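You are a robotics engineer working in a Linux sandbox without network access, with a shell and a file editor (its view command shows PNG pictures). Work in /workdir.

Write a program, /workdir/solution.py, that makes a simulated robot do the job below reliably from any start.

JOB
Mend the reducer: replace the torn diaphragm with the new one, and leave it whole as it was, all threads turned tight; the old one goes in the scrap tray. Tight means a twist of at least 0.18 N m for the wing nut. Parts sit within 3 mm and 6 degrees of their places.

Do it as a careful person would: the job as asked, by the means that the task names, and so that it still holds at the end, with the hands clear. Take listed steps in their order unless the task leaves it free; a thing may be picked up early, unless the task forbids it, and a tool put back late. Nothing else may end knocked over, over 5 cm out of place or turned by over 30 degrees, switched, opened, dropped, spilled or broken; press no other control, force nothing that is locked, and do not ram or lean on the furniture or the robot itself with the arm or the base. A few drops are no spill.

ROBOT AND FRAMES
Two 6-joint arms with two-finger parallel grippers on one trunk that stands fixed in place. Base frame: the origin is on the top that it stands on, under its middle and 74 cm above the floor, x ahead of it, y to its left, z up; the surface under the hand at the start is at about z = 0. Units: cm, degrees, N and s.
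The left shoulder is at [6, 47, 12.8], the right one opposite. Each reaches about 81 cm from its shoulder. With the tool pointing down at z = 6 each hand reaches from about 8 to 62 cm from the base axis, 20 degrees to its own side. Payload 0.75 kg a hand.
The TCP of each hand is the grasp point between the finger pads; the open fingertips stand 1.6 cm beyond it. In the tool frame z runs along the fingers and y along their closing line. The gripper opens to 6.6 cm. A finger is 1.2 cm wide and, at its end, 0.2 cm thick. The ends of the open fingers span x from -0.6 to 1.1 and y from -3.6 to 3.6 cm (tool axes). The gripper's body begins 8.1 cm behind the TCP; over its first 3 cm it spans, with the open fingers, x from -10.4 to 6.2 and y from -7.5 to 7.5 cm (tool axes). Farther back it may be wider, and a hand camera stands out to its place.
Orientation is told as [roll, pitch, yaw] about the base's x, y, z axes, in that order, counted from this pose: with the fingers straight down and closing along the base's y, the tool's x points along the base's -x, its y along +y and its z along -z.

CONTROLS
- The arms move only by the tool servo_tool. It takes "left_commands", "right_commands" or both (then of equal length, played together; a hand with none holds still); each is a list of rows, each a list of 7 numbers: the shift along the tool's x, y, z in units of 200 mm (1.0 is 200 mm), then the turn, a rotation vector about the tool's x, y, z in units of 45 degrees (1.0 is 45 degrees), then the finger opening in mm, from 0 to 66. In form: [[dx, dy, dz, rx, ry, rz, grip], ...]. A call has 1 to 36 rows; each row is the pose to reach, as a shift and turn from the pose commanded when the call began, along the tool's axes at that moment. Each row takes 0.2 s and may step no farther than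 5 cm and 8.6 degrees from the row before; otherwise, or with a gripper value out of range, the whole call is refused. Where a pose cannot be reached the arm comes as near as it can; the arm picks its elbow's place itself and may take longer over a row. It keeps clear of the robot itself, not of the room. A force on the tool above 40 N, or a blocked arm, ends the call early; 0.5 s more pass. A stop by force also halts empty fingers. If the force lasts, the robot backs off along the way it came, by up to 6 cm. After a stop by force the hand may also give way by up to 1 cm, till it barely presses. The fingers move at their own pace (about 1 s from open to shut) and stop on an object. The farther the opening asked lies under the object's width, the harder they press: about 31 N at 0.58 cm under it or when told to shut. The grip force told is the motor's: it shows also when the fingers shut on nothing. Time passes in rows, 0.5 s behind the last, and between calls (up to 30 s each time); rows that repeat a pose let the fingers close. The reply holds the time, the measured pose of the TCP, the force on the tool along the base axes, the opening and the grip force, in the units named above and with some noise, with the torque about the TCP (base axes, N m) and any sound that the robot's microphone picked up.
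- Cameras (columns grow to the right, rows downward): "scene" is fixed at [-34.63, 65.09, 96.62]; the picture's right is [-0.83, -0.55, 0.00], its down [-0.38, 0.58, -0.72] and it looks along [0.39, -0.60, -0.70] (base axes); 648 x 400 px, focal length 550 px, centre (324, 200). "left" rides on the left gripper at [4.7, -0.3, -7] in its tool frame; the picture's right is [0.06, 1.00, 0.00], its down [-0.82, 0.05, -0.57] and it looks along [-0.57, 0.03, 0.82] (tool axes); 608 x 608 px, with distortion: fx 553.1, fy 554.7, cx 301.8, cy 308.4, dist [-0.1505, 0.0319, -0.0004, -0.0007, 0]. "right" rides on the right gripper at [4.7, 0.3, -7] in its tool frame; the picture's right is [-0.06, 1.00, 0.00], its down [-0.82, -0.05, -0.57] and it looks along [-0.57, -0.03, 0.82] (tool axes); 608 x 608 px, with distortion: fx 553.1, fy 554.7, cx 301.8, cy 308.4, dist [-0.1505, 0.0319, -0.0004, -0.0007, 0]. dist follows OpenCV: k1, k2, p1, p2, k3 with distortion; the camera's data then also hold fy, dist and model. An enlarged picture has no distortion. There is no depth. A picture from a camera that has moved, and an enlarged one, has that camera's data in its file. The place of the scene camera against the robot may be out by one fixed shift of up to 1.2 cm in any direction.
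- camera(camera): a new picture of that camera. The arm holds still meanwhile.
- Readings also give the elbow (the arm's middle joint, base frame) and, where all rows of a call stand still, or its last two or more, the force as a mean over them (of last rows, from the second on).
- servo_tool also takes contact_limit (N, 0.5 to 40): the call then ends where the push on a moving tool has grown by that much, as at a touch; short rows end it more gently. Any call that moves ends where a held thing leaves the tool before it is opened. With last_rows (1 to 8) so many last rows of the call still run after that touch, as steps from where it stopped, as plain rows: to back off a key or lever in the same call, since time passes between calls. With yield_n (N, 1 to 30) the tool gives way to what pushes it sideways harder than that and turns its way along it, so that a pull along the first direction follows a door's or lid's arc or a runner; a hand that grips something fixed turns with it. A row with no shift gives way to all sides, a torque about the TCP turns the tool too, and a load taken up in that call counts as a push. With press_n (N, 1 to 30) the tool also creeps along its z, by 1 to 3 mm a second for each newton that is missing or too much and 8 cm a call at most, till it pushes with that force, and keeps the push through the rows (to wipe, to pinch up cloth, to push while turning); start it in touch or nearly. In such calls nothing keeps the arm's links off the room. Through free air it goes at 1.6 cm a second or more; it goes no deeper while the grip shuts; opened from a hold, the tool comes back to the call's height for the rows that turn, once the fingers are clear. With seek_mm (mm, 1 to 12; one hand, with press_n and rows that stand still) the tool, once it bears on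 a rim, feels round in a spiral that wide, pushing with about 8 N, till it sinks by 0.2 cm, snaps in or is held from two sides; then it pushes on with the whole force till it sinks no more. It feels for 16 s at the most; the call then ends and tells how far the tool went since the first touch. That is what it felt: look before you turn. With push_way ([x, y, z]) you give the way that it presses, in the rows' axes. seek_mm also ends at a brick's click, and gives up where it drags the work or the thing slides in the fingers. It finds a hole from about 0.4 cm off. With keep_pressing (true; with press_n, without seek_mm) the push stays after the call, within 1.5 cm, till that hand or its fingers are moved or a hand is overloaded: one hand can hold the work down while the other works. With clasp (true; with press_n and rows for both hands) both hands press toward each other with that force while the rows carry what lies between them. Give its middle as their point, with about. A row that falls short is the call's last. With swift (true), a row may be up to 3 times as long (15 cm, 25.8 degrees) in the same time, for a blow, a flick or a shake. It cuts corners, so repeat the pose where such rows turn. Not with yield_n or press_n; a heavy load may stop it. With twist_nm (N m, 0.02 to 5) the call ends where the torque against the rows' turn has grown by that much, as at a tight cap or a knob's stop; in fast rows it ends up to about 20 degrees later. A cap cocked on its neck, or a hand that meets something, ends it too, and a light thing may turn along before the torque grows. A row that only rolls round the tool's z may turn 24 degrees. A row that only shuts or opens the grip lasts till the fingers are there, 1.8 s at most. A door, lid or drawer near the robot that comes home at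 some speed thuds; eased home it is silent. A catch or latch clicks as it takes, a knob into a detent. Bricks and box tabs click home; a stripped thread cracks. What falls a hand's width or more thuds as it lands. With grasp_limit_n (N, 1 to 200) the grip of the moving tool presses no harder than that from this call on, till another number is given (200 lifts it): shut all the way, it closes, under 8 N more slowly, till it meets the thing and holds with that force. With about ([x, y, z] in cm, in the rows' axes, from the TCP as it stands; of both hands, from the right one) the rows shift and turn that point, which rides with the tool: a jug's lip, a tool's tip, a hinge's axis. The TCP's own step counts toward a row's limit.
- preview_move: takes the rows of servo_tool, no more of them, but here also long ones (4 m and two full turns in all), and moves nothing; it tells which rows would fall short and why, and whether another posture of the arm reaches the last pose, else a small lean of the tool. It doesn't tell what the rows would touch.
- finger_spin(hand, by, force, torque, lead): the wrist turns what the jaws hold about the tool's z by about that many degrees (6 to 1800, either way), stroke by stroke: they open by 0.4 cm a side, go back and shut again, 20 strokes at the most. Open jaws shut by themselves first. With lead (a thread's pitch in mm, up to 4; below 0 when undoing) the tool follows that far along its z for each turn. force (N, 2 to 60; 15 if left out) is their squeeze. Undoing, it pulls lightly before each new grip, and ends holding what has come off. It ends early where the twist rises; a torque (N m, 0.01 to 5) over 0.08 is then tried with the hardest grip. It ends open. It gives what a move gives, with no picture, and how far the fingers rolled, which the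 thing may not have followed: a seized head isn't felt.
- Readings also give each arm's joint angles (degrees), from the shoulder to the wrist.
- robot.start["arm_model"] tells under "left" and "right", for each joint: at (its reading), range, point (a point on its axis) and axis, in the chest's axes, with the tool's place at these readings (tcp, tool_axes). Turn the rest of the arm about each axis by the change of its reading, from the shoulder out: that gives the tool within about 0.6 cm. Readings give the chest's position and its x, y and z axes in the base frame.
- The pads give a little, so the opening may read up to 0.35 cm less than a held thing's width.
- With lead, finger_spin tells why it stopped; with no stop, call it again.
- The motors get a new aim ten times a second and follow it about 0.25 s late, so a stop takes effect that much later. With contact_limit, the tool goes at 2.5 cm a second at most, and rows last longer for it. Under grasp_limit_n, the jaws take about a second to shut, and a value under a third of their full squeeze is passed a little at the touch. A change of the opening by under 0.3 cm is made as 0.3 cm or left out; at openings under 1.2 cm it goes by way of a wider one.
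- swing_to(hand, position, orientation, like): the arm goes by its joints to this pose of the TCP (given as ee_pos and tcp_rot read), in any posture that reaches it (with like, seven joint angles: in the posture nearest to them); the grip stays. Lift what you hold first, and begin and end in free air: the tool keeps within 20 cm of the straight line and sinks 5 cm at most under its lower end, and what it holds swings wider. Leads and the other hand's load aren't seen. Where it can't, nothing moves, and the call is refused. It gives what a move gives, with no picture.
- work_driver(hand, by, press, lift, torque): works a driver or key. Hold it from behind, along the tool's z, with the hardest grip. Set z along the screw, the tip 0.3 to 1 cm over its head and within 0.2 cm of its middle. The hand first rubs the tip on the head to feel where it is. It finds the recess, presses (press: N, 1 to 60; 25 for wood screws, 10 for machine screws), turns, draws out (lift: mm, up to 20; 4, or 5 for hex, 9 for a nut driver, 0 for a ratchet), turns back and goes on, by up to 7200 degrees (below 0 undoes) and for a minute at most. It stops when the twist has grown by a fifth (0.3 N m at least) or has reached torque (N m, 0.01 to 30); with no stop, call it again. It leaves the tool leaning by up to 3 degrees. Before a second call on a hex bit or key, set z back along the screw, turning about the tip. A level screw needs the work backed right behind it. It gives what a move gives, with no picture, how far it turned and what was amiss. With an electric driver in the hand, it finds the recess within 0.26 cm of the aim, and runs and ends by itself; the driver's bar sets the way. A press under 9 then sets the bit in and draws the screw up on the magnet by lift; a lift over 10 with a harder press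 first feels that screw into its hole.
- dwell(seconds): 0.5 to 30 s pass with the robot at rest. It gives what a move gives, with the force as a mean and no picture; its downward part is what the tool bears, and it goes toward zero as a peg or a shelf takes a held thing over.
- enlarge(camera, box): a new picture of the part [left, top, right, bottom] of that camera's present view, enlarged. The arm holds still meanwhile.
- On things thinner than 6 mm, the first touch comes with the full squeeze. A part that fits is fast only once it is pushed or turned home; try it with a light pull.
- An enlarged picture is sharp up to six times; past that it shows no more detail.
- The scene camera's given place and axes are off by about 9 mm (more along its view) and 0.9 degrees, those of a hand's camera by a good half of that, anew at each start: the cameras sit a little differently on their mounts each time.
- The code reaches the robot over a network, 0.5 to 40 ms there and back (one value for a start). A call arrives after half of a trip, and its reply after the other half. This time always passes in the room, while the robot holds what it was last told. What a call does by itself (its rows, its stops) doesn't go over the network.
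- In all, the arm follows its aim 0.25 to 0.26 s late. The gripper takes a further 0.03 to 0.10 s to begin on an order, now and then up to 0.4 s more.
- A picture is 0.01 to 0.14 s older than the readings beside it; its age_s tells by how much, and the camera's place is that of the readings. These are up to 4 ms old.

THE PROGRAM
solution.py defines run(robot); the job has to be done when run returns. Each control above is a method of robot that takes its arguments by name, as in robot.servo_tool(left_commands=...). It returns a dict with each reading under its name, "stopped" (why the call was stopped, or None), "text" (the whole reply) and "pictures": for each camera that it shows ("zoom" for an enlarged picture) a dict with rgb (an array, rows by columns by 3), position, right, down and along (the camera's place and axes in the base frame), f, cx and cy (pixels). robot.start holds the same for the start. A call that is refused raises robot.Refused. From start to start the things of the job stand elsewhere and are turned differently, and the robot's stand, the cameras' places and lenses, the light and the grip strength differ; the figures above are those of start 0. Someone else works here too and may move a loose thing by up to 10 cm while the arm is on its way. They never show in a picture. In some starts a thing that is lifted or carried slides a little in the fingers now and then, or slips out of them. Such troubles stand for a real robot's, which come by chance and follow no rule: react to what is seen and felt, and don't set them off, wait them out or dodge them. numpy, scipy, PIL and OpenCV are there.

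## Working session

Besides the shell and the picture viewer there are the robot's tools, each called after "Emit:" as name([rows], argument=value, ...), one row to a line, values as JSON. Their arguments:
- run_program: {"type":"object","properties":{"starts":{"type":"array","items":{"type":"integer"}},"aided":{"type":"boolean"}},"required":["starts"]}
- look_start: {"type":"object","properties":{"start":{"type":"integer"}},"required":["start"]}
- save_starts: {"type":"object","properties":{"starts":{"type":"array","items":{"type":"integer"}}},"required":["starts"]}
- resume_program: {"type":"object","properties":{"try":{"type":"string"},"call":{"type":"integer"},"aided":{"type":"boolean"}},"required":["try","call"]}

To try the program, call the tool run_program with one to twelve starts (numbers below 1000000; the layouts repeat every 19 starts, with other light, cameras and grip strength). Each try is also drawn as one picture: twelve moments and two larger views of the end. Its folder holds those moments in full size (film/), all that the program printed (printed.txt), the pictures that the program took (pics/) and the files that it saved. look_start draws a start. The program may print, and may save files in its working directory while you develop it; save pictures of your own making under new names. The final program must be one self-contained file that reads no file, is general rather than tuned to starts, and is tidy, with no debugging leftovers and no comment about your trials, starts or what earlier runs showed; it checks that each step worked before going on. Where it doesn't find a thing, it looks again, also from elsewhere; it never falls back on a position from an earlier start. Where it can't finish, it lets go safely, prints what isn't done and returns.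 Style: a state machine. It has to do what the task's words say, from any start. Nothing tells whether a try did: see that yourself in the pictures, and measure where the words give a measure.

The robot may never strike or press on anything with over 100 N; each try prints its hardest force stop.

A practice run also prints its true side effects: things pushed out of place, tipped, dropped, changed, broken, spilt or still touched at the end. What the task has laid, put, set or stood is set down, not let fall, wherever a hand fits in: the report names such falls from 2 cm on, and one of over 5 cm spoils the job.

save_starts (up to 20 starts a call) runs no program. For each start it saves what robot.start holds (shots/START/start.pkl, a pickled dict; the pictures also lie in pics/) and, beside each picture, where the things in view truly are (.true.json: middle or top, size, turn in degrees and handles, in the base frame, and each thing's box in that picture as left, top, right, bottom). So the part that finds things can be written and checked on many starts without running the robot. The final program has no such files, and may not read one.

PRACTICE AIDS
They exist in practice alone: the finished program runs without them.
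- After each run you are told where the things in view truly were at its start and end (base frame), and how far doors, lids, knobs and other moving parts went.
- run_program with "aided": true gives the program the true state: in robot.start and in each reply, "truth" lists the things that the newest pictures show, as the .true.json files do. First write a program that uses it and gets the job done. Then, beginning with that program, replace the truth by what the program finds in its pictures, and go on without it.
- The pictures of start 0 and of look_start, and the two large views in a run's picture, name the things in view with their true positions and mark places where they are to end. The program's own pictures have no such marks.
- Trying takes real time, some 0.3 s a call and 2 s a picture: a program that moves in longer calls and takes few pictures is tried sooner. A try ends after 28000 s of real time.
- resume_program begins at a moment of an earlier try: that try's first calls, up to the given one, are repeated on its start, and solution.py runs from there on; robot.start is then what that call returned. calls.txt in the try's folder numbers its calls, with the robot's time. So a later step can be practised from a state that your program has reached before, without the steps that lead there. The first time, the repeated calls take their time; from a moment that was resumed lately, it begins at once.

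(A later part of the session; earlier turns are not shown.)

```bash
cd /workdir && cat src/arm.py
```

```text
from chain import *
from models import *

GIVE = np.array([0.8, 0.67, 0.39, 0.8, 0.85, 4.5])      # degrees that each joint yields to 1 N m
DOUBT = np.array([0.6, 0.8, 0.6, 0.2, 0.2, 0.1])        # N m by which a torque reading may stray
SAG = np.array([0.0, -0.6, -0.2, 0.0, 0.0, 0.0])        # degrees from the joints' rest to their command
SPREAD = np.array([4, 3, 3, 4, 4, 5, 3, 3, 0.15, 0.4, 0.4, 0.7, 0.5, 0.5, 0.5])
TIP = 1.7                                               # the fingertips beyond the TCP


def down(x, y, z, yaw=0.0, lean=0.0):
    """The tool pointing down with its camera looking toward `yaw`, the fingertips leaning that way."""
    return flat(x, y, z, yaw) @ pose(axes=DOWN @ turn((0, -lean, 0)))


def heading(tool):
    return np.degrees(np.arctan2(-tool[0, 1], tool[1, 1]))


def raised(p, height):
    return pose((0, 0, height)) @ p


def softened(info, shift, angle):
    """Square root of a fit's information, after allowing for errors that the fit cannot see."""
    spread = np.linalg.inv(info + 1e-4 * np.eye(6)) + np.diag(np.repeat([shift, angle], 3) ** 2)
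    return np.linalg.cholesky(np.linalg.inv(spread)).T


class Arm:
    """One arm. Its poses are true ones: the readings, put right by what the hand camera has seen."""

    def __init__(self, robot, side):
        self.robot, self.side, self.chain = robot, side, Chain(robot.start, side)
        self.sign = s = 1 if side == "left" else -1
        axes = np.array([[0.06 * s, 0.998, -0.002 * s], [-0.816, 0.048 * s, -0.576], [-0.575, 0.036 * s, 0.818]])
        self.built_mount = pose((4.7, -0.3 * s, -7), Rotation.from_matrix(axes.T).as_matrix())
        self.errors = np.zeros(15)
        self.sightings, self.finger_fit = [], None
        self.grip = 66.0
        self.held = self.hold = None
        self.note(robot.start)

    def note(self, reply):
        self.reply, self.q = reply, self.chain.read(reply, self.side)
        self.gap = reply[self.side + "_finger_gap"]
        self.force = np.array(reply.get(self.side + "_mean force", reply[self.side + "_contact_force"]), float)
        _, axes, points = self.chain.frames(self.q)
        self.torque = -np.cross(axes, points[4] - points) @ self.force / 100 - axes @ reply[self.side + "_wrist_torque"]

    # -- calibration: six joint offsets, a shift of the base and the camera's seat

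    def tool_at(self, q, errors):
        return pose(errors[6:9]) @ self.chain.forward(q + errors[:6])

    def mount_at(self, errors):
        return self.built_mount @ step_pose(errors[9:])

    @property
    def base(self):
        return self.chain.points[0, :2] + self.errors[6:8]

    @property
    def tool(self):
        return self.tool_at(self.q, self.errors)

    @property
    def mount(self):
        return self.mount_at(self.errors)

    @property
    def camera(self):
        return self.tool @ self.mount

    def calibrate(self):
        def misses(errors):
            mount, out = self.mount_at(errors), [errors / SPREAD]
            if self.finger_fit is not None:
                out.append(softened(self.finger_fit.info, 0.03, 1.0) @ pose_step(inv(mount @ self.finger_fit.at)))
            for q, seen, weight, place in self.sightings:
                out.append(weight @ pose_step(inv(self.tool_at(q, errors) @ mount @ seen) @ place))
            return np.concatenate(out)

        self.errors = least_squares(misses, self.errors, x_scale=SPREAD, loss="soft_l1", f_scale=2.0, max_nfev=12).x

    def look(self):
        return View(self.robot.camera(camera=self.side)["pictures"][self.side])

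    def see_fingers(self, view):
        """Learns from the open fingers in a picture how the camera sits on the hand."""
        guesses = [inv(self.built_mount @ pose((0, 0, d))) for d in np.arange(-2.7, 2.8, 0.3)]
        fit = view.search(fingers(self.gap), guesses, 100, [0.5, 0.5, 0.5, 1, 1, 1], tries=6)
        if fit.score > (self.finger_fit.score if self.finger_fit else 0.65):
            self.finger_fit = fit
            self.calibrate()

    # -- reach

    def joints_for(self, goal, near):
        return self.chain.inverse(pose(-self.errors[6:9]) @ goal, near + self.errors[:6]) - self.errors[:6]

    def bearing(self, place):
        """The yaw at which the wrist stands in the middle of its range over a place."""
        x, y = np.asarray(place)[:2] - self.base
        return np.degrees(np.arctan2(y, x))

    def solve(self, goal):
        """The joint angles for a pose, or None where the arm doesn't reach it."""
        bearing = self.bearing(goal[:, 3])
        q = self.joints_for(goal, [-self.sign * bearing, 0, 100, 0, 80, self.sign * wrap(heading(goal) - bearing)])
        low, high = self.chain.range.T
        inside = (q > low + [3, 3, 15, 3, 3, 3]).all() and (q < high - 3).all()
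        return q if inside and norm(gap_between(goal, self.tool_at(q, self.errors))) < 0.05 else None

    # -- motion

    def friction(self, q):
        """A little less than the torques at which each joint starts to slide backward and forward."""
        points = self.chain.frames(q)[2]
        reach = norm((points[4] - points[1])[:2]) / 100
        return np.array([[-0.14, -0.3 - 3.6 * reach, -1.05, -0.015, -0.07, -0.02],
                         [0.14, 0.23 + 1.6 * reach, 0.8, 0.015, 0.07, 0.02]])

    def send(self, rows, **options):
        self.note(self.robot.servo_tool(**{self.side + "_commands": rows}, **options))
        return self.reply["stopped"]

    def play(self, path, hold=1, **options):
        """Runs joint targets as rows, leading each joint through its friction."""
        start, before, torque, aims = self.q, self.q, self.torque, [self.q + GIVE * self.torque]
        for q in path:
            low, high = self.friction(q)
            way = np.sign(q - before) * (np.abs(q - before) > 0.01)
            torque = np.select([way < 0, way > 0], [low, high], np.clip(torque, low, high))
            aim = q + GIVE * torque
            step = gap_between(self.chain.forward(aim), self.chain.forward(aims[-1]))
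            aims += list(np.linspace(aims[-1], aim, 2 + int(max(norm(step[:3]) / 4.6, norm(step[3:]) / 8.2)))[1:])
            before = q
        back = inv(self.chain.forward(aims[0] + SAG))
        steps = [pose_step(back @ self.chain.forward(aim + SAG)) for aim in aims[1:] + aims[-1:] * hold]
        stopped = self.send([[*(s[:3] / 20).tolist(), *(s[3:] / 45).tolist(), self.grip] for s in steps], **options)
        expected = np.where((self.q - start) * way > 0.06, torque, np.clip((aims[-1] - self.q) / GIVE, low, high))
        self.torque = np.where(np.abs(expected - self.torque) < DOUBT, expected, self.torque)
        return stopped

    def move(self, goal, pace=2.5):
        """A straight move at `pace` cm a row; tells why it stopped, if it did."""
        end = self.solve(goal)
        if end is None:
            return "out of reach"
        while True:
            start = self.tool[:3, 3]
            count = 1 + int(max(norm(goal[:3, 3] - start) / pace, (abs(end - self.q)[[0, 4, 5]]).sum() / 7.5))
            path = []
            for part in np.arange(1, min(count, 22) + 1) / count:
                q = self.q + part * (end - self.q)
                path.append(self.joints_for(pose(start + part * (goal[:3, 3] - start), self.tool_at(q, self.errors)[:3, :3]), q))
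            stopped = self.play(path)
            if stopped or count <= 22:
                return stopped

    def trim(self, goal, sink=0.0):
        """Sinks by the big joints, which so keep their way of sliding, and steers sideways by the wrist."""
        way, slopes = gap_between(goal, self.tool), self.chain.slopes(self.q + self.errors[:6])[1]
        change = np.linalg.solve(slopes, [0, 0, -sink, 0, 0, way[5]])
        change[3:5] += 0.8 * np.linalg.lstsq(slopes[:2, 3:5], way[:2], rcond=None)[0]
        return self.play([self.q + change])

    def settle(self, goal, close=0.12, high=0.2, tries=4):
        """Corrects with all joints until the tool is near the goal."""
        for _ in range(tries):
            way = gap_between(goal, self.tool)
            if norm(way[:2]) < close and abs(way[2]) < high and norm(way[3:]) < 0.8:
                return True
            if abs(way[2]) < high and norm(way[:2]) < 0.2 and norm(way[3:]) < 0.6:
                self.trim(goal)
            else:
                self.play([self.q + 0.85 * (self.joints_for(goal, self.q) - self.q)])
        return False

    def descend(self, goal, step=0.3):
        """Goes straight down to the goal, or until the tool bears on something; tells how high it stays."""
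        stalled = 0
        while stalled < 3:
            height = self.tool[2, 3] - goal[2, 3]
            if height < 0.07:
                break
            sink = min(step, max(0.7 * height, 0.1))
            if self.trim(goal, sink):
                break
            stalled = stalled + 1 if self.tool[2, 3] - goal[2, 3] > height - 0.15 * sink else 0
        return self.tool[2, 3] - goal[2, 3]

    def relax(self):
        """Takes the strain off the joints, so that they neither press nor creep."""
        middle = self.friction(self.q).mean(0)
        step = pose_step(inv(self.chain.forward(self.q + GIVE * self.torque + SAG))
                         @ self.chain.forward(self.q + GIVE * middle + SAG))
        self.send([[*(step[:3] / 20 * k).tolist(), *(step[3:] / 45 * k).tolist(), self.grip] for k in (0.5, 1, 1, 1)])

    def press(self, force, rows, **options):
        """Creeps along the fingers until it pushes with that force; below 0 it pulls."""
        return self.send([[0, 0, 0, 0, 0, 0, self.grip]] * rows, press_n=abs(force),
                         push_way=[0, 0, float(np.sign(force))], **options)

    def set_grip(self, width, **options):
        self.grip = float(np.clip(10 * width, 0, 66))
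        return self.send([[0, 0, 0, 0, 0, 0, self.grip]] * 3, **options)

    def roll(self, angle, pace=20.0, sink=0.0, hold=0, **options):
        """Turns the hand about its own axis; a positive angle is counter-clockwise, seen from above."""
        count = max(1, int(np.ceil(abs(angle) / pace)))
        rows = [[0, 0, sink / 20 * k / count, 0, 0, -angle / 45 * k / count, self.grip] for k in range(1, count + 1)]
        return self.send(rows + rows[-1:] * hold, **options)
```

```bash
cd /workdir && cat src/hand.py
```

```text
from world import *

# ---------------------------------------------------------------- what a hand can do

SWEEP = 240         # degrees of the wrist's range that are used over a nut
FIRM_TWIST = 0.4    # N m read at the wrist: the 0.18 that counts as tight, and room for the joint's friction
FORK, LAG = 1.5, 30  # an opening that clears a nut's hub, and the degrees by which its wings trail such a fork
RUN_TIPS = 6.55     # the fingertips' height while they run a nut: opened there, they clear the dome


def yaw_above(tool, low):
    """The tool's yaw, counted within the sweep that begins at `low`."""
    return low + SWEEP / 2 + wrap(heading(tool) - low - SWEEP / 2)


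def grasp_pose(thing, at, yaw, lean=0.0):
    """The tool's pose with its fingertips at the thing's place for them."""
    tool = down(0, 0, 0, yaw, lean)
    return pose(apply(upright(at), (0, 0, thing.tips)) - apply(tool, (0, 0, TIP))) @ tool


class Hand(Arm):
    """An arm at the bench: it gets about, finds things, takes them and sets them down, and works the nuts."""

    def __init__(self, robot, side, bench):
        super().__init__(robot, side)
        self.bench = bench
        self.low = 0.0      # the yaw at which the sweep over the nut in work begins

    # -- getting about

    def go(self, goal, pace=2.5):
        for slack in (1.5, 2.5):
            stopped = self.move(goal, pace)
            self.check_hold()
            if stopped and "left the tool" not in stopped:
                raise Trouble(f"the {self.side} hand: {stopped}")
            if not stopped and norm(gap_between(goal, self.tool)[:3]) < slack:
                return
        raise Trouble(f"the {self.side} hand doesn't get to its place")

    def travel(self, goal):
        for corner in self.bench.route(self, goal):
            self.go(corner, 2.5 if apart(corner, self.tool) > 1 else 1.5)

    def withdraw(self):
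        """Up and back toward the shoulder, away from whatever stands ahead."""
        way = self.base - self.tool[:2, 3]
        way *= np.clip(norm(way) - 20, 0, 12) / norm(way)
        self.go(pose((*way, CLEAR_Z - self.tool[2, 3])) @ self.tool)

    def park(self, look=105):
        """Out of the way, high up, with the camera turned by `look` toward the middle of the table."""
        goal = down(self.base[0] + 20, self.base[1], CLEAR_Z, -self.sign * look)
        if norm(gap_between(goal, self.tool)) > 6:
            self.grip = 66.0 if self.held is None else self.grip
            self.travel(goal)

    def face(self, target, distance, yaw):
        """Takes a picture of a point from about that distance and yaw."""
        self.grip = 66.0 if self.held is None else self.grip
        self.travel(self.bench.viewpoint(self, target, distance, yaw))
        return self.look()

    # -- seeing

    def blockers(self, skip=(), fixed=()):
        """What may hide things from the hand camera, in that camera's frame."""
        back = inv(self.camera)
        out = [(fingers(self.gap + 0.1 * (self.held is not None)), inv(self.mount))]
        for thing in self.bench.things:
            if thing is self.held and thing not in skip:
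                out.append((thing.shape, inv(self.mount) @ self.hold))
            elif thing not in skip and not thing.lost and thing is not self.bench.tray:
                out.append((thing.shape, back @ thing.at))
        return out + [(shape, back @ at) for shape, at in fixed if at is not None]

    def sight(self, view, wide=False):
        """The reducer's pose as this picture has it, or None; what is seen also goes into the calibration."""
        bench = self.bench
        shape, inside = (OPEN, [bench.torn]) if bench.opened else (CLOSED, [bench.torn, bench.cover])
        blockers = self.blockers([thing for thing in inside if thing is not self.held], [(LEAFLET, bench.leaflet)])
        guess = inv(self.camera) @ bench.reducer
        if wide:
            guesses = [pose(axes=turn((pitch, 0, 0))) @ guess @ flat(0, 0, 0, yaw)
                       for pitch in range(-6, 7, 3) for yaw in range(-12, 13, 4)]
            guesses += [g @ flat(0, 0, 0, 180) for g in guesses if not self.sightings]
            fit = view.search(shape, guesses, 150, [2, 2, 2, 5, 5, 8], blockers[:1], 2, 8)
        else:
            fit = view.search(shape, [guess], 24, [0.3, 0.3, 0.3, 0.7, 0.7, 0.7], blockers, 2, 2)
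        log('sight', self.side, fit, pose_step(inv(bench.reducer) @ self.camera @ fit.at)); dump(view, [(shape, fit.at)] + blockers, 'sight')
        if fit.score < 0.45 or fit.count < 120:
            return None
        if abs(yaw_of(inv(guess) @ fit.at)) > 90:
            bench.place_reducer(bench.reducer @ flat(0, 0, 0, 180))
        self.sightings.append((self.q, fit.at, softened(fit.info, 0.05, 0.15), bench.reducer))
        self.calibrate()
        return self.camera @ fit.at

    def learn_errors(self):
        """Looks at the reducer from high up and then from several sides, to learn how the readings are off."""
        middle = apply(self.bench.reducer, (0, 0, 5))
        self.sightings, self.errors = [], np.zeros(15)
        self.park()
        self.see_fingers(self.look())
        for change, distance in ((0, 42), (0, 28), (45, 19), (-45, 19), (90, 21), (-90, 21), (0, 17), (20, 30), (-20, 23)):
            view = self.face(middle, distance, self.bearing(middle) + change)
            self.see_fingers(view)
            self.sight(view, wide=len(self.sightings) < 3)
            if len(self.sightings) >= 7 or (distance < 25 and not self.sightings):
                break
        log('errors', self.errors, self.finger_fit)
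        if len(self.sightings) < 5 or self.finger_fit is None:
            raise Trouble(f"the {self.side} camera doesn't make out the reducer")

    def spot(self, thing, view, around, radius):
        """Looks for a thing within `radius` of a pose, and notes where it is; tells whether it is seen."""
        bench, back = self.bench, inv(self.camera)
        steps = np.arange(-(radius // 4), radius // 4 + 1) * 4.0
        yaws = (0,) if thing.period is None or radius < 1 else range(0, thing.period, 12)
        guesses = [back @ pose((x, y, 0)) @ around @ flat(0, 0, 0, yaw) for x in steps for y in steps for yaw in yaws]
        guesses = [g for g in guesses if g[2, 3] > 3 and view.inside(view.project(g[None, :3, 3]), -60)[0]]
        if not guesses:
            return False
        window = min(radius, 2.6) * view.focal[0] / min(g[2, 3] for g in guesses)
        blockers = self.blockers([thing], [(LEAFLET, bench.leaflet), (OPEN, None if bench.on_reducer(around) else bench.reducer)])
        fit = view.search(thing.shape, guesses, window, [1, 1, 0.04, 0.3, 0.3, 10], blockers, 2)
        at = self.camera @ fit.at
        log('spot', thing.name, fit, pose_step(at)); dump(view, [(thing.shape, fit.at)] + blockers, 'spot')
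        if fit.merit < (0.3 if radius < 1 else 0.38) or fit.count < 40:
            return False
        if thing.period:
            at = at @ flat(0, 0, 0, thing.period * round(wrap(yaw_of(around) - yaw_of(at)) / thing.period))
        thing.at, thing.lost = at, False
        return True

    def find(self, thing):
        """Finds a thing where it was last seen or, by wider looks from other sides, near there."""
        last, near = upright(thing.at), 15 + 1.3 * thing.radius
        if self.spot(thing, self.face(last[:3, 3], near, heading(self.tool)), last, 6):
            return
        for change in (0, 120, 120):
            if self.spot(thing, self.face(last[:3, 3], 34, heading(self.tool) + change), last, 12):
                seen = upright(thing.at)
                if self.spot(thing, self.face(seen[:3, 3], near, heading(self.tool)), seen, 3):
                    return
        thing.at, thing.lost = last, True
        raise Trouble(f"the {thing.name} isn't found")

    def measure_hold(self, view):
        """Where the held thing sits in the fingers."""
        thing, guess = self.held, inv(self.mount) @ self.hold
        yaws = (0,) if thing.period is None else (0, -20, -10, 10, 20) if thing.radius < 2 else (0, -5, 5)
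        blockers, tilt = self.blockers(self.bench.things), 2.5 if thing.radius < 2 else 5.0
        fit = view.search(thing.shape, [guess @ flat(0, 0, z, yaw) for yaw in yaws for z in (0, -0.4)], 40,
                          [0.4, 0.4, 0.4, tilt, tilt, 10], blockers, 2, 6)
        log('hold', thing.name, fit, pose_step(pose(axes=DOWN) @ self.mount @ fit.at), self.gap); dump(view, [(thing.shape, fit.at)] + blockers, 'hold')
        if fit.score < 0.4:
            raise Trouble(f"the {thing.name} isn't made out in the fingers")
        self.hold = self.mount @ fit.at

    # -- taking and setting down

    def check_hold(self):
        thing = self.held
        if thing is not None and self.gap < 0.1:
            thing.at, thing.lost, self.held = upright(self.tool @ self.hold, 0.0), True, None
            raise Trouble(f"the {thing.name} slipped out of the fingers")

    def plan_grasp(self, thing, goal=None):
        """A yaw and lean that serve to take the thing and, if a goal is given, to set it down there."""
        if thing.period is None:
            ways = [(self.bearing(thing.at[:, 3]) + change, lean) for change in range(-165, 166, 15) for lean in (0, 12, 24)]
        else:
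            ways = [(yaw_of(thing.at) + thing.turned + change, 0) for change in (0, 180)]
        options = []
        for yaw, lean in ways:
            tools = [grasp_pose(thing, thing.at, yaw, lean)]
            if goal is not None:
                there = yaw + yaw_of(goal) - yaw_of(thing.at) if thing.period else self.bearing(goal[:, 3])
                tools.append(grasp_pose(thing, goal, there, lean))
            options.append((lean / 4 + abs(wrap(yaw - heading(self.tool))) / 200, tools + [raised(t, 3.5) for t in tools]))
        tool = self.bench.choose(self, options)[0]
        return heading(tool), np.degrees(np.arcsin(-tool[2, 0]))

    def lower(self, goal, start=1.6, step=0.4):
        """Comes down onto a pose from just above it; tells how far short it stays."""
        self.go(raised(goal, start), 1.0)
        self.settle(raised(goal, start), 0.2, 0.5)
        short = self.descend(goal, step)
        self.check_hold()
        return short

    def take(self, thing, goal=None):
        if self.held is thing:
            return
        self.find(thing)
        yaw, lean = self.plan_grasp(thing, goal)
        self.grip = 10 * (thing.width + 2.2)
        self.travel(raised(grasp_pose(thing, thing.at, yaw, lean), 3.5))
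        before = upright(thing.at)
        if not self.spot(thing, self.look(), before, 0.9):
            raise Trouble(f"the {thing.name} is no longer where it was")
        tool = grasp_pose(thing, thing.at, yaw + wrap(yaw_of(thing.at) - yaw_of(before)) * bool(thing.period), lean)
        if self.lower(tool, 1.9) > 0.35:
            raise Trouble(f"the fingers don't get down to the {thing.name}")
        self.relax()
        self.set_grip(0)
        if abs(self.gap - thing.width) > 0.35:
            raise Trouble(f"the fingers didn't shut on the {thing.name}")
        self.held, self.hold = thing, inv(self.tool) @ thing.at
        self.go(raised(tool, STUD_TOP + 1.1 - thing.at[2, 3] if self.bench.on_reducer(thing.at) else 1.5), 0.4)
        self.measure_hold(self.look())

    def release(self, width=None):
        """Opens the fingers and draws them straight up."""
        thing, tool = self.held, self.tool
        self.relax()
        if thing is not None:
            thing.at, self.held = tool @ self.hold, None
        self.set_grip(width or thing.width + 1.0)
        self.go(raised(tool, 3.5), 0.8)

    def tool_for(self, at, yaw=None):
        """The tool's pose that brings the held thing to a pose; with a yaw for the tool, the thing's own is free."""
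        tool = at @ inv(self.hold)
        return tool if yaw is None else at @ flat(0, 0, 0, yaw - heading(tool)) @ inv(self.hold)

    def set_down(self, at, yaw):
        thing = self.held
        self.travel(raised(self.tool_for(at, yaw), 1.8))
        self.measure_hold(self.look())
        short = self.lower(self.tool_for(raised(at, -0.35), yaw)) - 0.35
        log('set down', thing.name, short, self.force)
        if short > 0.5:
            raise Trouble(f"the {thing.name} meets something on its way down")
        self.release()
        thing.at = upright(thing.at, at[2, 3])

    def put_aside(self):
        tool = self.bench.free_spot(self, self.held)
        self.set_down(flat(*tool[:2, 3]), heading(tool))

    def fit_on(self, seat, entry, yaw=None):
        """Brings the held thing down onto a seat (a pose on the reducer), whose guide begins at the height `entry`."""
        bench, thing, depth = self.bench, self.held, entry - seat[2, 3]
        for attempt, twist in enumerate((0, 0, 0.8, -0.8, 1.6, -1.6)):
            self.travel(raised(self.tool_for(bench.reducer @ seat, yaw), depth + 1.5))
            view = self.look()
            self.measure_hold(view)
            reducer = self.sight(view) if thing is bench.fresh else None
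            at = upright((bench.reducer if reducer is None else reducer) @ seat) @ flat(0, 0, 0, twist)
            short = self.lower(raised(self.tool_for(at, yaw), depth - 0.3), 1.6, 0.3)
            log('entry', short, pose_step(inv(at) @ self.tool @ self.hold), self.force)
            self.press(4.0, 8 + int(8 * depth), **({"seek_mm": 3} if attempt and short > 0.15 else {}))
            self.check_hold()
            log('pressed', pose_step(inv(at) @ self.tool @ self.hold), self.force, self.reply['stopped'])
            self.measure_hold(self.look())
            log('seen', pose_step(inv(at) @ self.tool @ self.hold))
            if (self.tool @ self.hold)[2, 3] - at[2, 3] < min(0.5 * depth, 0.45):
                return
            self.relax()
            self.go(raised(self.tool, 1.5), 0.4)
        raise Trouble(f"the {thing.name} doesn't go into its place")

    # -- the nuts

    def sweep_start(self, nut):
        """The yaw at which the hand's sweep over a stud begins."""
        x, y = (self.bench.reducer @ nut.stud)[:2, 3]
        bearing = self.bearing((x, y))
        risks = {turned: self.bench.risk(self, down(x, y, RUN_TIPS + TIP, bearing + turned)) for turned in range(-165, 166, 15)}
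        return bearing + min(range(-165, -74, 15),
                             key=lambda low: sum(risks[low + k] for k in range(0, SWEEP + 1, 15)) + abs(low + 120) / 100)

    def read_nut(self, nut):
        """Looks at a nut on its stud, and notes how it stands there."""
        bench, view = self.bench, self.look()
        reducer = None if bench.opened else self.sight(view)
        stud = (bench.reducer if reducer is None else reducer) @ nut.stud
        back, blockers = inv(self.camera) @ stud, self.blockers([nut], [(OPEN, bench.reducer)])
        guesses = [back @ flat(0, 0, z, yaw) for z in (LUG_TOP, 5.9, THREAD_TOP) for yaw in range(0, 180, 12)]
        fit = view.search(NUT, guesses, 16, [0.06, 0.06, 0.3, 1, 1, 10], blockers, 2)
        seen = inv(back) @ fit.at
        log('nut', fit, pose_step(seen)); dump(view, [(NUT, fit.at)] + blockers, 'nut')
        if fit.merit < 0.38 or norm(seen[:2, 3]) > 0.35:
            raise Trouble("a wing nut isn't seen on its stud")
        nut.at = upright(stud @ seen)

    def straddle(self, nut, way, tips):
        """Sets the open fingers down on both sides of a nut's hub, with room to turn it that way."""
        self.low = self.sweep_start(nut)
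        first = self.low + 5 if way > 0 else self.low + SWEEP - 185
        self.grip = 22.0
        for _ in range(3):
            before = yaw_of(nut.at)
            yaw = first + (before + 90 - first) % 180
            self.travel(down(*(self.bench.reducer @ nut.stud)[:2, 3], 8.6 + TIP, yaw))
            self.read_nut(nut)
            change = wrap(yaw_of(nut.at) - before, 180)
            if abs(change) < 12:
                break
        if self.lower(down(*nut.at[:2, 3], tips + TIP, yaw + change), 1.9) > 0.3:
            raise Trouble("the fingers don't get down beside a wing nut")
        self.relax()

    def stroke(self, nut, end, pace, twist, width=FORK, **options):
        """Takes the wings between the fingers and turns them toward a yaw of the sweep; True if the twist ends it."""
        self.set_grip(width)
        if self.gap > 2.0:
            raise Trouble("the fingers shut on a wing nut's tips")
        before = yaw_above(self.tool, self.low)
        for _ in range(3):
            stopped = self.roll(self.low + end - yaw_above(self.tool, self.low), pace, twist_nm=twist, **options)
            log('stroke', round(yaw_above(self.tool, self.low)), self.tool[:3, 3], self.reply[self.side + '_wrist_torque'][2], self.gap, stopped and stopped[:50])
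            if not stopped or "left the tool" not in stopped:
                break
        rolled = yaw_above(self.tool, self.low) - before
        turned = np.sign(rolled) * max(0.0, abs(rolled) - LAG * self.gap / FORK)
        nut.at, nut.turns = flat(*nut.at[:3, 3], before + turned - 90), nut.turns + turned / 360
        return bool(stopped) and "left the tool" not in stopped

    def go_back(self, nut, way):
        """Lets go of the wings and stands ready beside them, as far back in the sweep as there is room."""
        first = self.low - 15 if way > 0 else self.low + SWEEP - 165
        yaw, (x, y) = first + (yaw_of(nut.at) + 90 - first) % 180, nut.at[:2, 3]
        self.set_grip(2.2 if self.tool[2, 3] < RUN_TIPS + TIP - 0.25 else 4.0)
        self.keep_place(down(x, y, RUN_TIPS + TIP, heading(self.tool)), 0.3)
        if self.gap < 3.5:
            self.set_grip(4.0)
        if self.roll(yaw - yaw_above(self.tool, self.low)):
            raise Trouble("the fingers meet something beside a wing nut")
        self.keep_place(down(x, y, RUN_TIPS + TIP, heading(self.tool)), 0.17)

    def keep_place(self, tool, close):
        way = gap_between(tool, self.tool)
        if norm(way[:2]) > close or abs(way[2]) > close:
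            self.settle(tool, 0.12, 0.15, 6)
            self.relax()
            if norm(gap_between(tool, self.tool)[:3]) > 0.5:
                raise Trouble("the hand doesn't keep its place over a wing nut")

    def comes_off(self, nut):
        """Tries a nut with a light pull on its hub, and lifts it off if it follows."""
        self.set_grip(0)
        tool = self.tool
        self.press(-3.0, 12)
        log('pull', self.tool[2, 3] - tool[2, 3], self.force, self.gap)
        if self.tool[2, 3] < tool[2, 3] + 0.2 or abs(self.gap - nut.width) > 0.25:
            self.relax()
            return False
        self.held, self.hold = nut, inv(tool) @ flat(*nut.at[:2, 3], THREAD_TOP, heading(tool) - 90)
        self.go(raised(tool, 2.0), 0.4)
        self.measure_hold(self.look())
        return True

    def undo(self, nut):
        """Runs a nut up its stud and lifts it off; one that binds on the way is run in a little and out again."""
        self.straddle(nut, 1, RUN_TIPS if nut.turns > 0.5 else LUG_TOP + nut.tips)
        if nut.turns <= 0.5:
            self.stroke(nut, yaw_above(self.tool, self.low) - self.low + 55, 7.0, 0.6, 0.0)
        for _ in range(24):
            self.go_back(nut, 1)
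            if nut.turns > THREAD_TURNS:
                if self.comes_off(nut):
                    return
                self.go_back(nut, 1)
            if self.stroke(nut, SWEEP, 12.0, 0.3):
                self.stroke(nut, 0, 12.0, 0.3)
                self.stroke(nut, SWEEP, 12.0, 0.3)
        raise Trouble("a wing nut doesn't come off")

    def run_down(self, nut):
        """Starts a nut's thread with its hub held square, and turns it down until the twist grows."""
        self.straddle(nut, -1, RUN_TIPS)
        for strokes in range(20):
            high = strokes < 2 and nut.at[2, 3] > THREAD_TOP - 0.3
            if self.stroke(nut, 0, 12.0 if nut.turns > 1.2 else 7.0, 0.15, 0.9 if high else FORK):
                return self.release(2.6)
            self.go_back(nut, -1)
        raise Trouble("a wing nut doesn't run down its thread")

    def tighten(self, nut):
        """Turns a seated nut in small steps; tells whether the twist came well above what counts as tight."""
        self.straddle(nut, -1, LUG_TOP + nut.tips)
        self.set_grip(0)
        twists = []
        while len(twists) < 50 and yaw_above(self.tool, self.low) > self.low - 10 and not self.roll(-3.0, hold=1):
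            twists.append(self.reply[self.side + "_wrist_torque"][2])
            log('tighten', round(heading(self.tool), 1), twists[-1], self.gap, self.force, self.tool[:3, 3], self.reply.get('sound'), self.reply['stopped'])
            if len(twists) > 2 and min(twists[-2:]) > FIRM_TWIST:
                break
        nut.at = flat(*nut.at[:3, 3], heading(self.tool) - 70)
        self.release(2.2)
        return len(twists) > 2 and min(twists[-2:]) > FIRM_TWIST
```

```bash
cd /workdir && cat src/job.py
```

```text
from hand import *

# ---------------------------------------------------------------- the job, as a state machine


class State(enum.Enum):
    """Each state is run by the method of its name, which returns the next state."""

    CLEAR_VIEW = "clear the view of the table"
    SURVEY = "find the reducer and its leaflet"
    SEARCH = "find the loose things"
    UNDO_NUTS = "take off the wing nuts"
    LIFT_COVER = "lift off the cover"
    SCRAP_TORN = "put the torn diaphragm in the scrap tray"
    SEAT_NEW = "seat the new diaphragm"
    REFIT_COVER = "put the cover back"
    START_NUTS = "put the wing nuts on their studs"
    RUN_NUTS = "run the wing nuts down"
    TIGHTEN_NUTS = "turn the wing nuts tight"
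    FINISH = "take the hands away"
    RECOVER = "get clear after a trouble"
    GIVE_UP = "let go and stop"


class Job:
    TRIES = 6       # troubles that one state may meet

    def __init__(self, robot):
        self.robot, self.bench = robot, Bench()
        self.hands = [Hand(robot, side, self.bench) for side in ("left", "right")]
        self.pending = State.CLEAR_VIEW         # the step to go on with after a recovery or a search
        self.troubles = collections.Counter()

    def run(self):
        state = State.CLEAR_VIEW
        while state is not None:
            if state not in (State.SEARCH, State.RECOVER, State.GIVE_UP):
                self.pending = state
            log('=====', state.name); STAGE[0] = state.name
            try:
                state = getattr(self, state.name.lower())()
            except (Trouble, self.robot.Refused) as trouble:
                print(f"Trouble in the step '{state.value}': {trouble}")
                log('TROUBLE', trouble)
                self.troubles[self.pending] += 1
                state = State.RECOVER if self.troubles[self.pending] <= self.TRIES else State.GIVE_UP

    # -- helpers

    def call(self, at, thing=None, goal=None):
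        """The hand best fit to work at a place, or to take a thing from there to a goal or else to a free spot.

        The other one gets out of the way."""
        def effort(hand):
            reach = norm(at[:2, 3] - hand.base) - 2 * hand.sign
            if hand.held is not None or thing is None:
                return reach if hand.held is None else 0.0
            try:
                hand.plan_grasp(thing, goal)
                return reach + (2 * apart(self.bench.free_spot(hand, thing), at) if goal is None else 0.0)
            except Trouble:
                return np.inf

        chosen, other = sorted(self.hands, key=effort)
        other.park()
        return chosen

    def outlooks(self):
        """Pictures of the table with their camera's pose and what blocks them: the scene, then from the hands held high."""
        for hand in self.hands:
            hand.park()
        scene = View(self.robot.camera(camera="scene")["pictures"]["scene"])
        yield scene, scene.told, []
        for look in (105, 70, 140):
            for hand in self.hands:
                hand.park(look)
                yield hand.look(), hand.camera, [(fingers(hand.gap), inv(hand.mount))]

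    def scan(self, shape, yaws, least, step=12):
        """Places on the table where a shape seems to stand, from one outlook after the other."""
        bench = self.bench
        known = [(MAST, np.eye(4)), (OPEN if bench.opened else CLOSED, bench.reducer), (LEAFLET, bench.leaflet)]
        known += [(thing.shape, thing.at) for thing in bench.things if not thing.lost]
        for view, camera, blockers in self.outlooks():
            back = inv(camera)
            guesses = [back @ flat(x, y, 0, yaw) for x in range(0, 66, step) for y in range(-48, 49, step) for yaw in yaws]
            guesses = [g for g in guesses if g[2, 3] > 20 and view.inside(view.project(g[None, :3, 3]), -20)[0]]
            blockers += [(other, back @ at) for other, at in known if at is not None]
            window = 0.65 * step * view.focal[0] / min(g[2, 3] for g in guesses)
            fit = view.search(shape, guesses, window, [3, 3, 0.1, 0.3, 0.3, 10], blockers, {FRESH: 1, NUT: 1, LEAFLET: 3}.get(shape, 2), 12)
            log('scan', fit, fit.merit, pose_step(camera @ fit.at)); dump(view, [(shape, fit.at)] + blockers, 'scan')
            if fit.merit > least and fit.count > 0.5 * len(view.edges(shape, fit.at)[0]):
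                yield upright(camera @ fit.at, 0.0)

    # -- the states

    def clear_view(self):
        for hand in self.hands:
            hand.withdraw()
        return State.SURVEY

    def survey(self):
        bench = self.bench
        for at in self.scan(CLOSED, range(0, 360, 15), 0.36):
            bench.place_reducer(at)
            bench.leaflet = next(self.scan(LEAFLET, range(-48, 49, 8), 0.35), None)
            if bench.leaflet is None:
                break
            for hand in self.hands:
                hand.learn_errors()
                hand.park()
            self.pending = State.UNDO_NUTS
            return State.SEARCH
        raise Trouble("the reducer or its leaflet isn't found")

    def search(self):
        for thing in self.bench.things:
            if thing.lost:
                yaws = range(0, thing.period or 1, 15)
                for thing.at in itertools.chain([thing.at] * (thing.at is not None), self.scan(thing.shape, yaws, 0.33)):
                    with contextlib.suppress(Trouble):
                        self.call(thing.at).find(thing)
                        break
                else:
                    raise Trouble(f"the {thing.name} isn't found anywhere")
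        return self.pending

    def undo_nuts(self):
        bench = self.bench
        for nut in bench.nuts:
            if nut.stage == "fast":
                hand = self.call(bench.reducer @ nut.stud)
                if hand.held is None and bench.on_reducer(nut.at):
                    hand.undo(nut)
                if hand.held is nut:
                    hand.put_aside()
                nut.stage = "off"
        return State.LIFT_COVER

    def lift_cover(self):
        bench, cover = self.bench, self.bench.cover
        hand = self.call(cover.at, cover)
        if hand.held is cover or bench.on_reducer(cover.at):
            hand.take(cover)
            bench.opened = True
            hand.put_aside()
        return State.SCRAP_TORN

    def scrap_torn(self):
        bench, torn = self.bench, self.bench.torn
        if not bench.in_tray(torn):
            hand = self.call(bench.tray.at, torn, raised(bench.tray.at, TRAY_FLOOR))
            if hand.held is None:
                hand.find(bench.tray)
            floor = upright(bench.tray.at, TRAY_FLOOR)
            hand.take(torn, floor)
            hand.set_down(floor, hand.bearing(floor[:, 3]))
            hand.find(bench.tray)
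            hand.find(torn)
        if not bench.in_tray(torn):
            raise Trouble("the torn diaphragm doesn't lie in the tray")
        return State.SEAT_NEW

    def put_in_place(self, thing, seat, entry, slack):
        """Takes a thing to its seat on the reducer, and sees that it sits there."""
        goal = self.bench.reducer @ seat
        hand = self.call(thing.at, thing, goal)
        hand.take(thing, goal)
        hand.fit_on(seat, entry, None if thing.period else hand.bearing(goal[:, 3]))
        hand.release()
        thing.at = goal
        hand.find(thing)
        if apart(thing.at, goal) > slack:
            raise Trouble(f"the {thing.name} doesn't sit in its place")

    def seat_new(self):
        self.put_in_place(self.bench.fresh, flat(0, 0, SEAT_Z), FLANGE_Z + 0.1, 0.25)
        return State.REFIT_COVER

    def refit_cover(self):
        self.put_in_place(self.bench.cover, flat(0, 0, FLANGE_Z), STUD_TOP, 0.25)
        return State.START_NUTS

    def start_nuts(self):
        for nut in self.bench.nuts:
            if nut.stage == "off":
                stud = self.bench.reducer @ raised(nut.stud, THREAD_TOP)
                hand = self.call(nut.at, nut, stud)
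                hand.take(nut)
                hand.fit_on(raised(nut.stud, THREAD_TOP), STUD_TOP, hand.sweep_start(nut) + SWEEP - 30)
                hand.release()
                nut.stage, nut.turns = "started", THREAD_TURNS
                return State.RUN_NUTS
        return State.TIGHTEN_NUTS

    def run_nuts(self):
        for nut in self.bench.nuts:
            if nut.stage == "started":
                self.call(nut.at).run_down(nut)
                nut.stage = "down"
        return State.START_NUTS

    def tighten_nuts(self):
        for nut in reversed(self.bench.nuts):
            if nut.stage == "down":
                hand = self.call(nut.at)
                firm = hand.tighten(nut)
                hand.read_nut(nut)
                if not firm or nut.at[2, 3] > LUG_TOP + 0.35:
                    nut.stage, self.pending = "started", State.RUN_NUTS
                    raise Trouble("a wing nut isn't down tight")
                nut.stage = "tight"
        return State.FINISH

    def finish(self):
        for hand in self.hands:
            hand.park()
        print("The reducer is mended.")

    def recover(self):
        for hand in self.hands:
            if hand.held is None and hand.tool[2, 3] < 12:
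                hand.release(min(hand.gap + 1.0, 6.6))
        return self.pending if self.pending in (State.CLEAR_VIEW, State.SURVEY) else State.SEARCH

    def give_up(self):
        for hand in self.hands:
            with contextlib.suppress(Trouble, self.robot.Refused):
                if hand.held is not None:
                    hand.put_aside()
                hand.park()
        steps = list(State)
        print("Not done:", "; ".join(step.value for step in steps[steps.index(self.pending):steps.index(State.FINISH)]))


def run(robot):
    Job(robot).run()
```

```bash
cd /workdir && cat src/world.py
```

```text
from arm import *

# ---------------------------------------------------------------- the bench and what stands on it

CLEAR_Z = 31.0      # a hand this high passes over everything on the table

MAST = Shape([], [lathe([(5.0, 0), (5.0, 6), (3.5, 11)], sides=12),
                  np.vstack([lathe([(2.8, 10)], sides=8), lathe([(2.8, 60)], (-14, 0), 8)])])
LEAFLET_BULK = Shape([], [np.vstack([slab(9.65, 21, 0, 0.1), slab(0.1, 21, LEAFLET_TOP - 0.1, LEAFLET_TOP) + (5, 0, 0)])])
REDUCER_BULK = Shape([], [slab(5, 8.5, 0, 0.8), lathe([(5.2, 0), (5.2, 5.6)], sides=16), slab(1.1, 7.5, 4, 5.6),
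                          prism([(-7.3, -3.4), (-7.3, 3), (9, -5), (9, 5)], 0, 3.4)])
HAND = np.array([(x, s * y, z) for s in (-1, 1) for x, y, z in [
    (3, 7.5, -8.1), (-3, 7.5, -8.1), (-10.4, 3, -8.1), (-10.4, 3, -15), (6.2, 3, -8.1), (5, 1.5, -6),
    (4, 4, -20), (-4, 4, -20), (2, 5.5, -4.3), (-2.6, 5.5, -4.3), (1.4, 3.8, -1.3), (-1.4, 3.8, -1.3), (0.3, 2.3, 1.7)]])


class Trouble(Exception):
    """A step went wrong in a way that another try may mend."""


class Thing:
    """A loose part, and how the fingers take it: by a width, with their tips at a height, turned by an angle."""

    def __init__(self, name, shape, radius, height, period=None, width=0.0, tips=0.0, turned=0.0):
        self.name, self.shape, self.radius, self.height = name, shape, radius, height
        self.period = period        # the turn after which it looks the same; None if it is round
        self.width, self.tips, self.turned = width, tips, turned
        self.at = None              # where it was last seen
        self.lost = True


class Nut(Thing):
    def __init__(self, side):
        super().__init__("wing nut", NUT, 1.7, 1.7, 180, 1.3, 0.35, 90)
        self.stud = flat(0, side * STUD_Y)      # on the reducer
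        self.stage = "fast"                     # then "off", "started", "down" and "tight"
        self.turns = 0.0                        # how far it has been run up its thread


def upright(p, z=None):
    return flat(p[0, 3], p[1, 3], p[2, 3] if z is None else z, yaw_of(p))


def apart(a, b):
    return norm(a[:2, 3] - b[:2, 3])


def distance_to(shape, at, points):
    """About how far the nearest of the points is from a shape."""
    own = apply(inv(at), points)
    return min((own @ planes[:, :3].T + planes[:, 3]).max(1).min() for planes in shape.planes)


class Bench:
    """What is known of the table, and the choice of poses that keep clear of it all."""

    def __init__(self):
        self.reducer = self.leaflet = None
        self.nuts = [Nut(1), Nut(-1)]
        self.cover = Thing("cover", COVER, 7.6, 4.2, 180, 3.15, 2.7)
        self.torn = Thing("torn diaphragm", TORN, 4.2, 2.1, None, 1.1, 0.95)
        self.fresh = Thing("new diaphragm", FRESH, 4.2, 2.1, None, 1.1, 0.95)
        self.tray = Thing("scrap tray", TRAY, 9.9, 2.8, 180)
        self.things = [*self.nuts, self.cover, self.torn, self.fresh, self.tray]
        self.opened = False

    def place_reducer(self, at):
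        self.reducer = at
        for thing, own in ((self.cover, flat(0, 0, FLANGE_Z)), (self.torn, flat(0, 0, SEAT_Z)),
                           *((nut, raised(nut.stud, LUG_TOP)) for nut in self.nuts)):
            thing.at, thing.lost = at @ own, False

    def on_reducer(self, at):
        return apart(at, self.reducer) < 8 and at[2, 3] > 3

    def in_tray(self, thing):
        x, y, z = (inv(self.tray.at) @ thing.at)[:3, 3]
        return abs(x) + thing.radius < 6.6 and abs(y) + thing.radius < 7.6 and z < TRAY_FLOOR + 0.8

    def risk(self, arm, tool):
        """A cost that grows as the hand, or what it holds, nears the leaflet, the mast or the reducer."""
        if self.leaflet is None:
            return max(0.0, CLEAR_Z - 2 - tool[2, 3]) ** 2
        hand = both = apply(tool, HAND)
        if arm.held is not None:
            both = np.vstack([hand, apply(tool @ arm.hold, lathe([(arm.held.radius, 0)], sides=10))])
        return (max(0.0, 5.0 - distance_to(LEAFLET_BULK, self.leaflet, both)) ** 2
                + max(0.0, 4.0 - distance_to(MAST, pose(arm.errors[6:9]), both)) ** 2
                + 30 * max(0.0, 0.3 - distance_to(REDUCER_BULK, self.reducer, hand)) ** 2)

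    def cost(self, arm, tools):
        """How hard it is for the arm to take all these poses; infinite if it can't."""
        total = 0.0
        for tool in tools:
            q = arm.solve(tool)
            if q is None:
                return np.inf
            total += (self.risk(arm, tool) + (max(0.0, 55 - q[2]) / 15) ** 2 + (max(0.0, q[2] - 150) / 8) ** 2
                      + (q[5] / 170) ** 4)
        return total

    def choose(self, arm, options):
        """The poses of the best among (own cost, poses)."""
        best, chosen = np.inf, None
        for own, tools in sorted(options, key=lambda option: option[0]):
            total = own + self.cost(arm, tools) if own < best else np.inf
            if total < best:
                best, chosen = total, tools
        if chosen is None:
            raise Trouble(f"a place is out of the {arm.side} hand's reach")
        return chosen

    def viewpoint(self, arm, target, distance, yaw):
        """A pose from which the hand camera has the target in the free part of its picture."""
        ahead = apply(arm.built_mount, np.array([0, -0.16, 0.987]) * distance)
        options = []
        for change in range(-180, 180, 15):
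            for lean in (0, 15, 30):
                tool = down(0, 0, 0, yaw + change, lean)
                options.append(((change / 40) ** 2 + lean / 5, [pose(target - tool[:3, :3] @ ahead) @ tool]))
        return self.choose(arm, options)[0]

    def top_between(self, a, b, radius, skip=None):
        """The height of the tallest thing within `radius` of the line between two places."""
        a, way = a[:2, 3], b[:2, 3] - a[:2, 3]
        tops = [] if self.reducer is None else [(self.reducer, 8.6, STUD_TOP)]
        for thing in self.things:
            if thing is not skip and thing.at is not None:
                sizes = [(1.6, thing.height), (thing.radius, 2.3)] if thing is self.cover else [(thing.radius, thing.height)]
                tops += [(thing.at, size, thing.at[2, 3] + height) for size, height in sizes]
        near = [top for at, size, top in tops
                if norm(a + way * np.clip((at[:2, 3] - a) @ way / max(way @ way, 1e-6), 0, 1) - at[:2, 3]) < size + radius]
        return max(near, default=0.0)

    def route(self, arm, goal):
        """Poses that lead to the goal: up, across and down, over the low things and round the tall ones."""
        start, thing, end = arm.tool, arm.held, arm.solve(goal)
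        if end is None:
            raise Trouble(f"a place is out of the {arm.side} hand's reach")
        if apart(start, goal) < 1.0 and abs(wrap(heading(goal) - heading(start))) < 10:
            return [goal]
        below, radius = (arm.hold[2, 3] + 1.2, max(thing.radius + 1.5, 4.0)) if thing else (TIP + 1.5, 5.0)
        turns = [arm.tool_at(q, arm.errors)[:3, :3] for q in np.linspace(arm.q, end, 9)]
        way = goal[:3, 3] - start[:3, 3]
        aside = np.array([-way[1], way[0], 0]) / max(norm(way[:2]), 1e-6)
        best, chosen = np.inf, [goal]
        for lift, bend in itertools.product((0, 7, 14, 21), (0, 6, -6, 12, -12)):
            if abs(bend) / 4 + lift / 3 >= best:
                continue
            middle = pose(start[:3, 3] + way / 2 + bend * aside, turns[4])
            height = below + lift + max(self.top_between(p, middle, radius, thing) for p in (start, goal))
            a, b = (raised(p, height - p[2, 3]) if p[2, 3] < height - 0.4 else p for p in (start, goal))
            middle[2, 3] = (a[2, 3] + b[2, 3]) / 2
            places = np.vstack([np.linspace(a[:3, 3], middle[:3, 3], 5)[1:], np.linspace(middle[:3, 3], b[:3, 3], 5)[1:-1]])
            total = abs(bend) / 4 + lift / 3 + max(self.risk(arm, pose(*pair)) for pair in zip(places, turns[1:]))
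            corners = [a] * (a is not start) + [middle] * (bend != 0) + [b] * (b is not goal) + [goal]
            if total < best and all(arm.solve(p) is not None for p in (middle, *corners)):
                best, chosen = total, corners
        if best == np.inf:
            raise Trouble(f"the {arm.side} hand finds no clear way")
        return chosen

    def free_spot(self, arm, thing):
        """The tool's pose over a bare place on the table, near the reducer, for setting down the thing."""
        others = [(t.at[:2, 3], t.radius + 10 * t.lost) for t in self.things if t is not thing and t.at is not None]
        others += [(arm.base, 14.0), (arm.base - (12, 0), 10.0), (arm.errors[6:8], 5.5)]
        ranked = []
        for x, y in itertools.product(np.arange(-4.0, 44.0, 2.0), np.arange(-60.0, 14.0, 2.0)):
            place = np.array([[arm.base[0] + x, arm.base[1] + arm.sign * y, 0.5]])
            room = min(*(norm(place[0, :2] - middle) - size for middle, size in others),
                       distance_to(REDUCER_BULK, self.reducer, place),
                       distance_to(LEAFLET_BULK, self.leaflet, place) - 2) - thing.radius
            if room > 1.0:
                reach = np.hypot(x, y)
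                ranked.append((max(0.0, 5.5 - room) ** 2 + norm(place[0, :2] - self.reducer[:2, 3]) / 6
                               + max(0.0, reach - 42) / 4 + max(0.0, 22 - reach) / 2, *place[0, :2]))
        options = [(own, [down(x, y, thing.tips + TIP, arm.bearing((x, y)) + change)])
                   for own, x, y in sorted(ranked)[:25] for change in (-90, -45, 0, 45, 90)]
        return self.choose(arm, options)[0]
```

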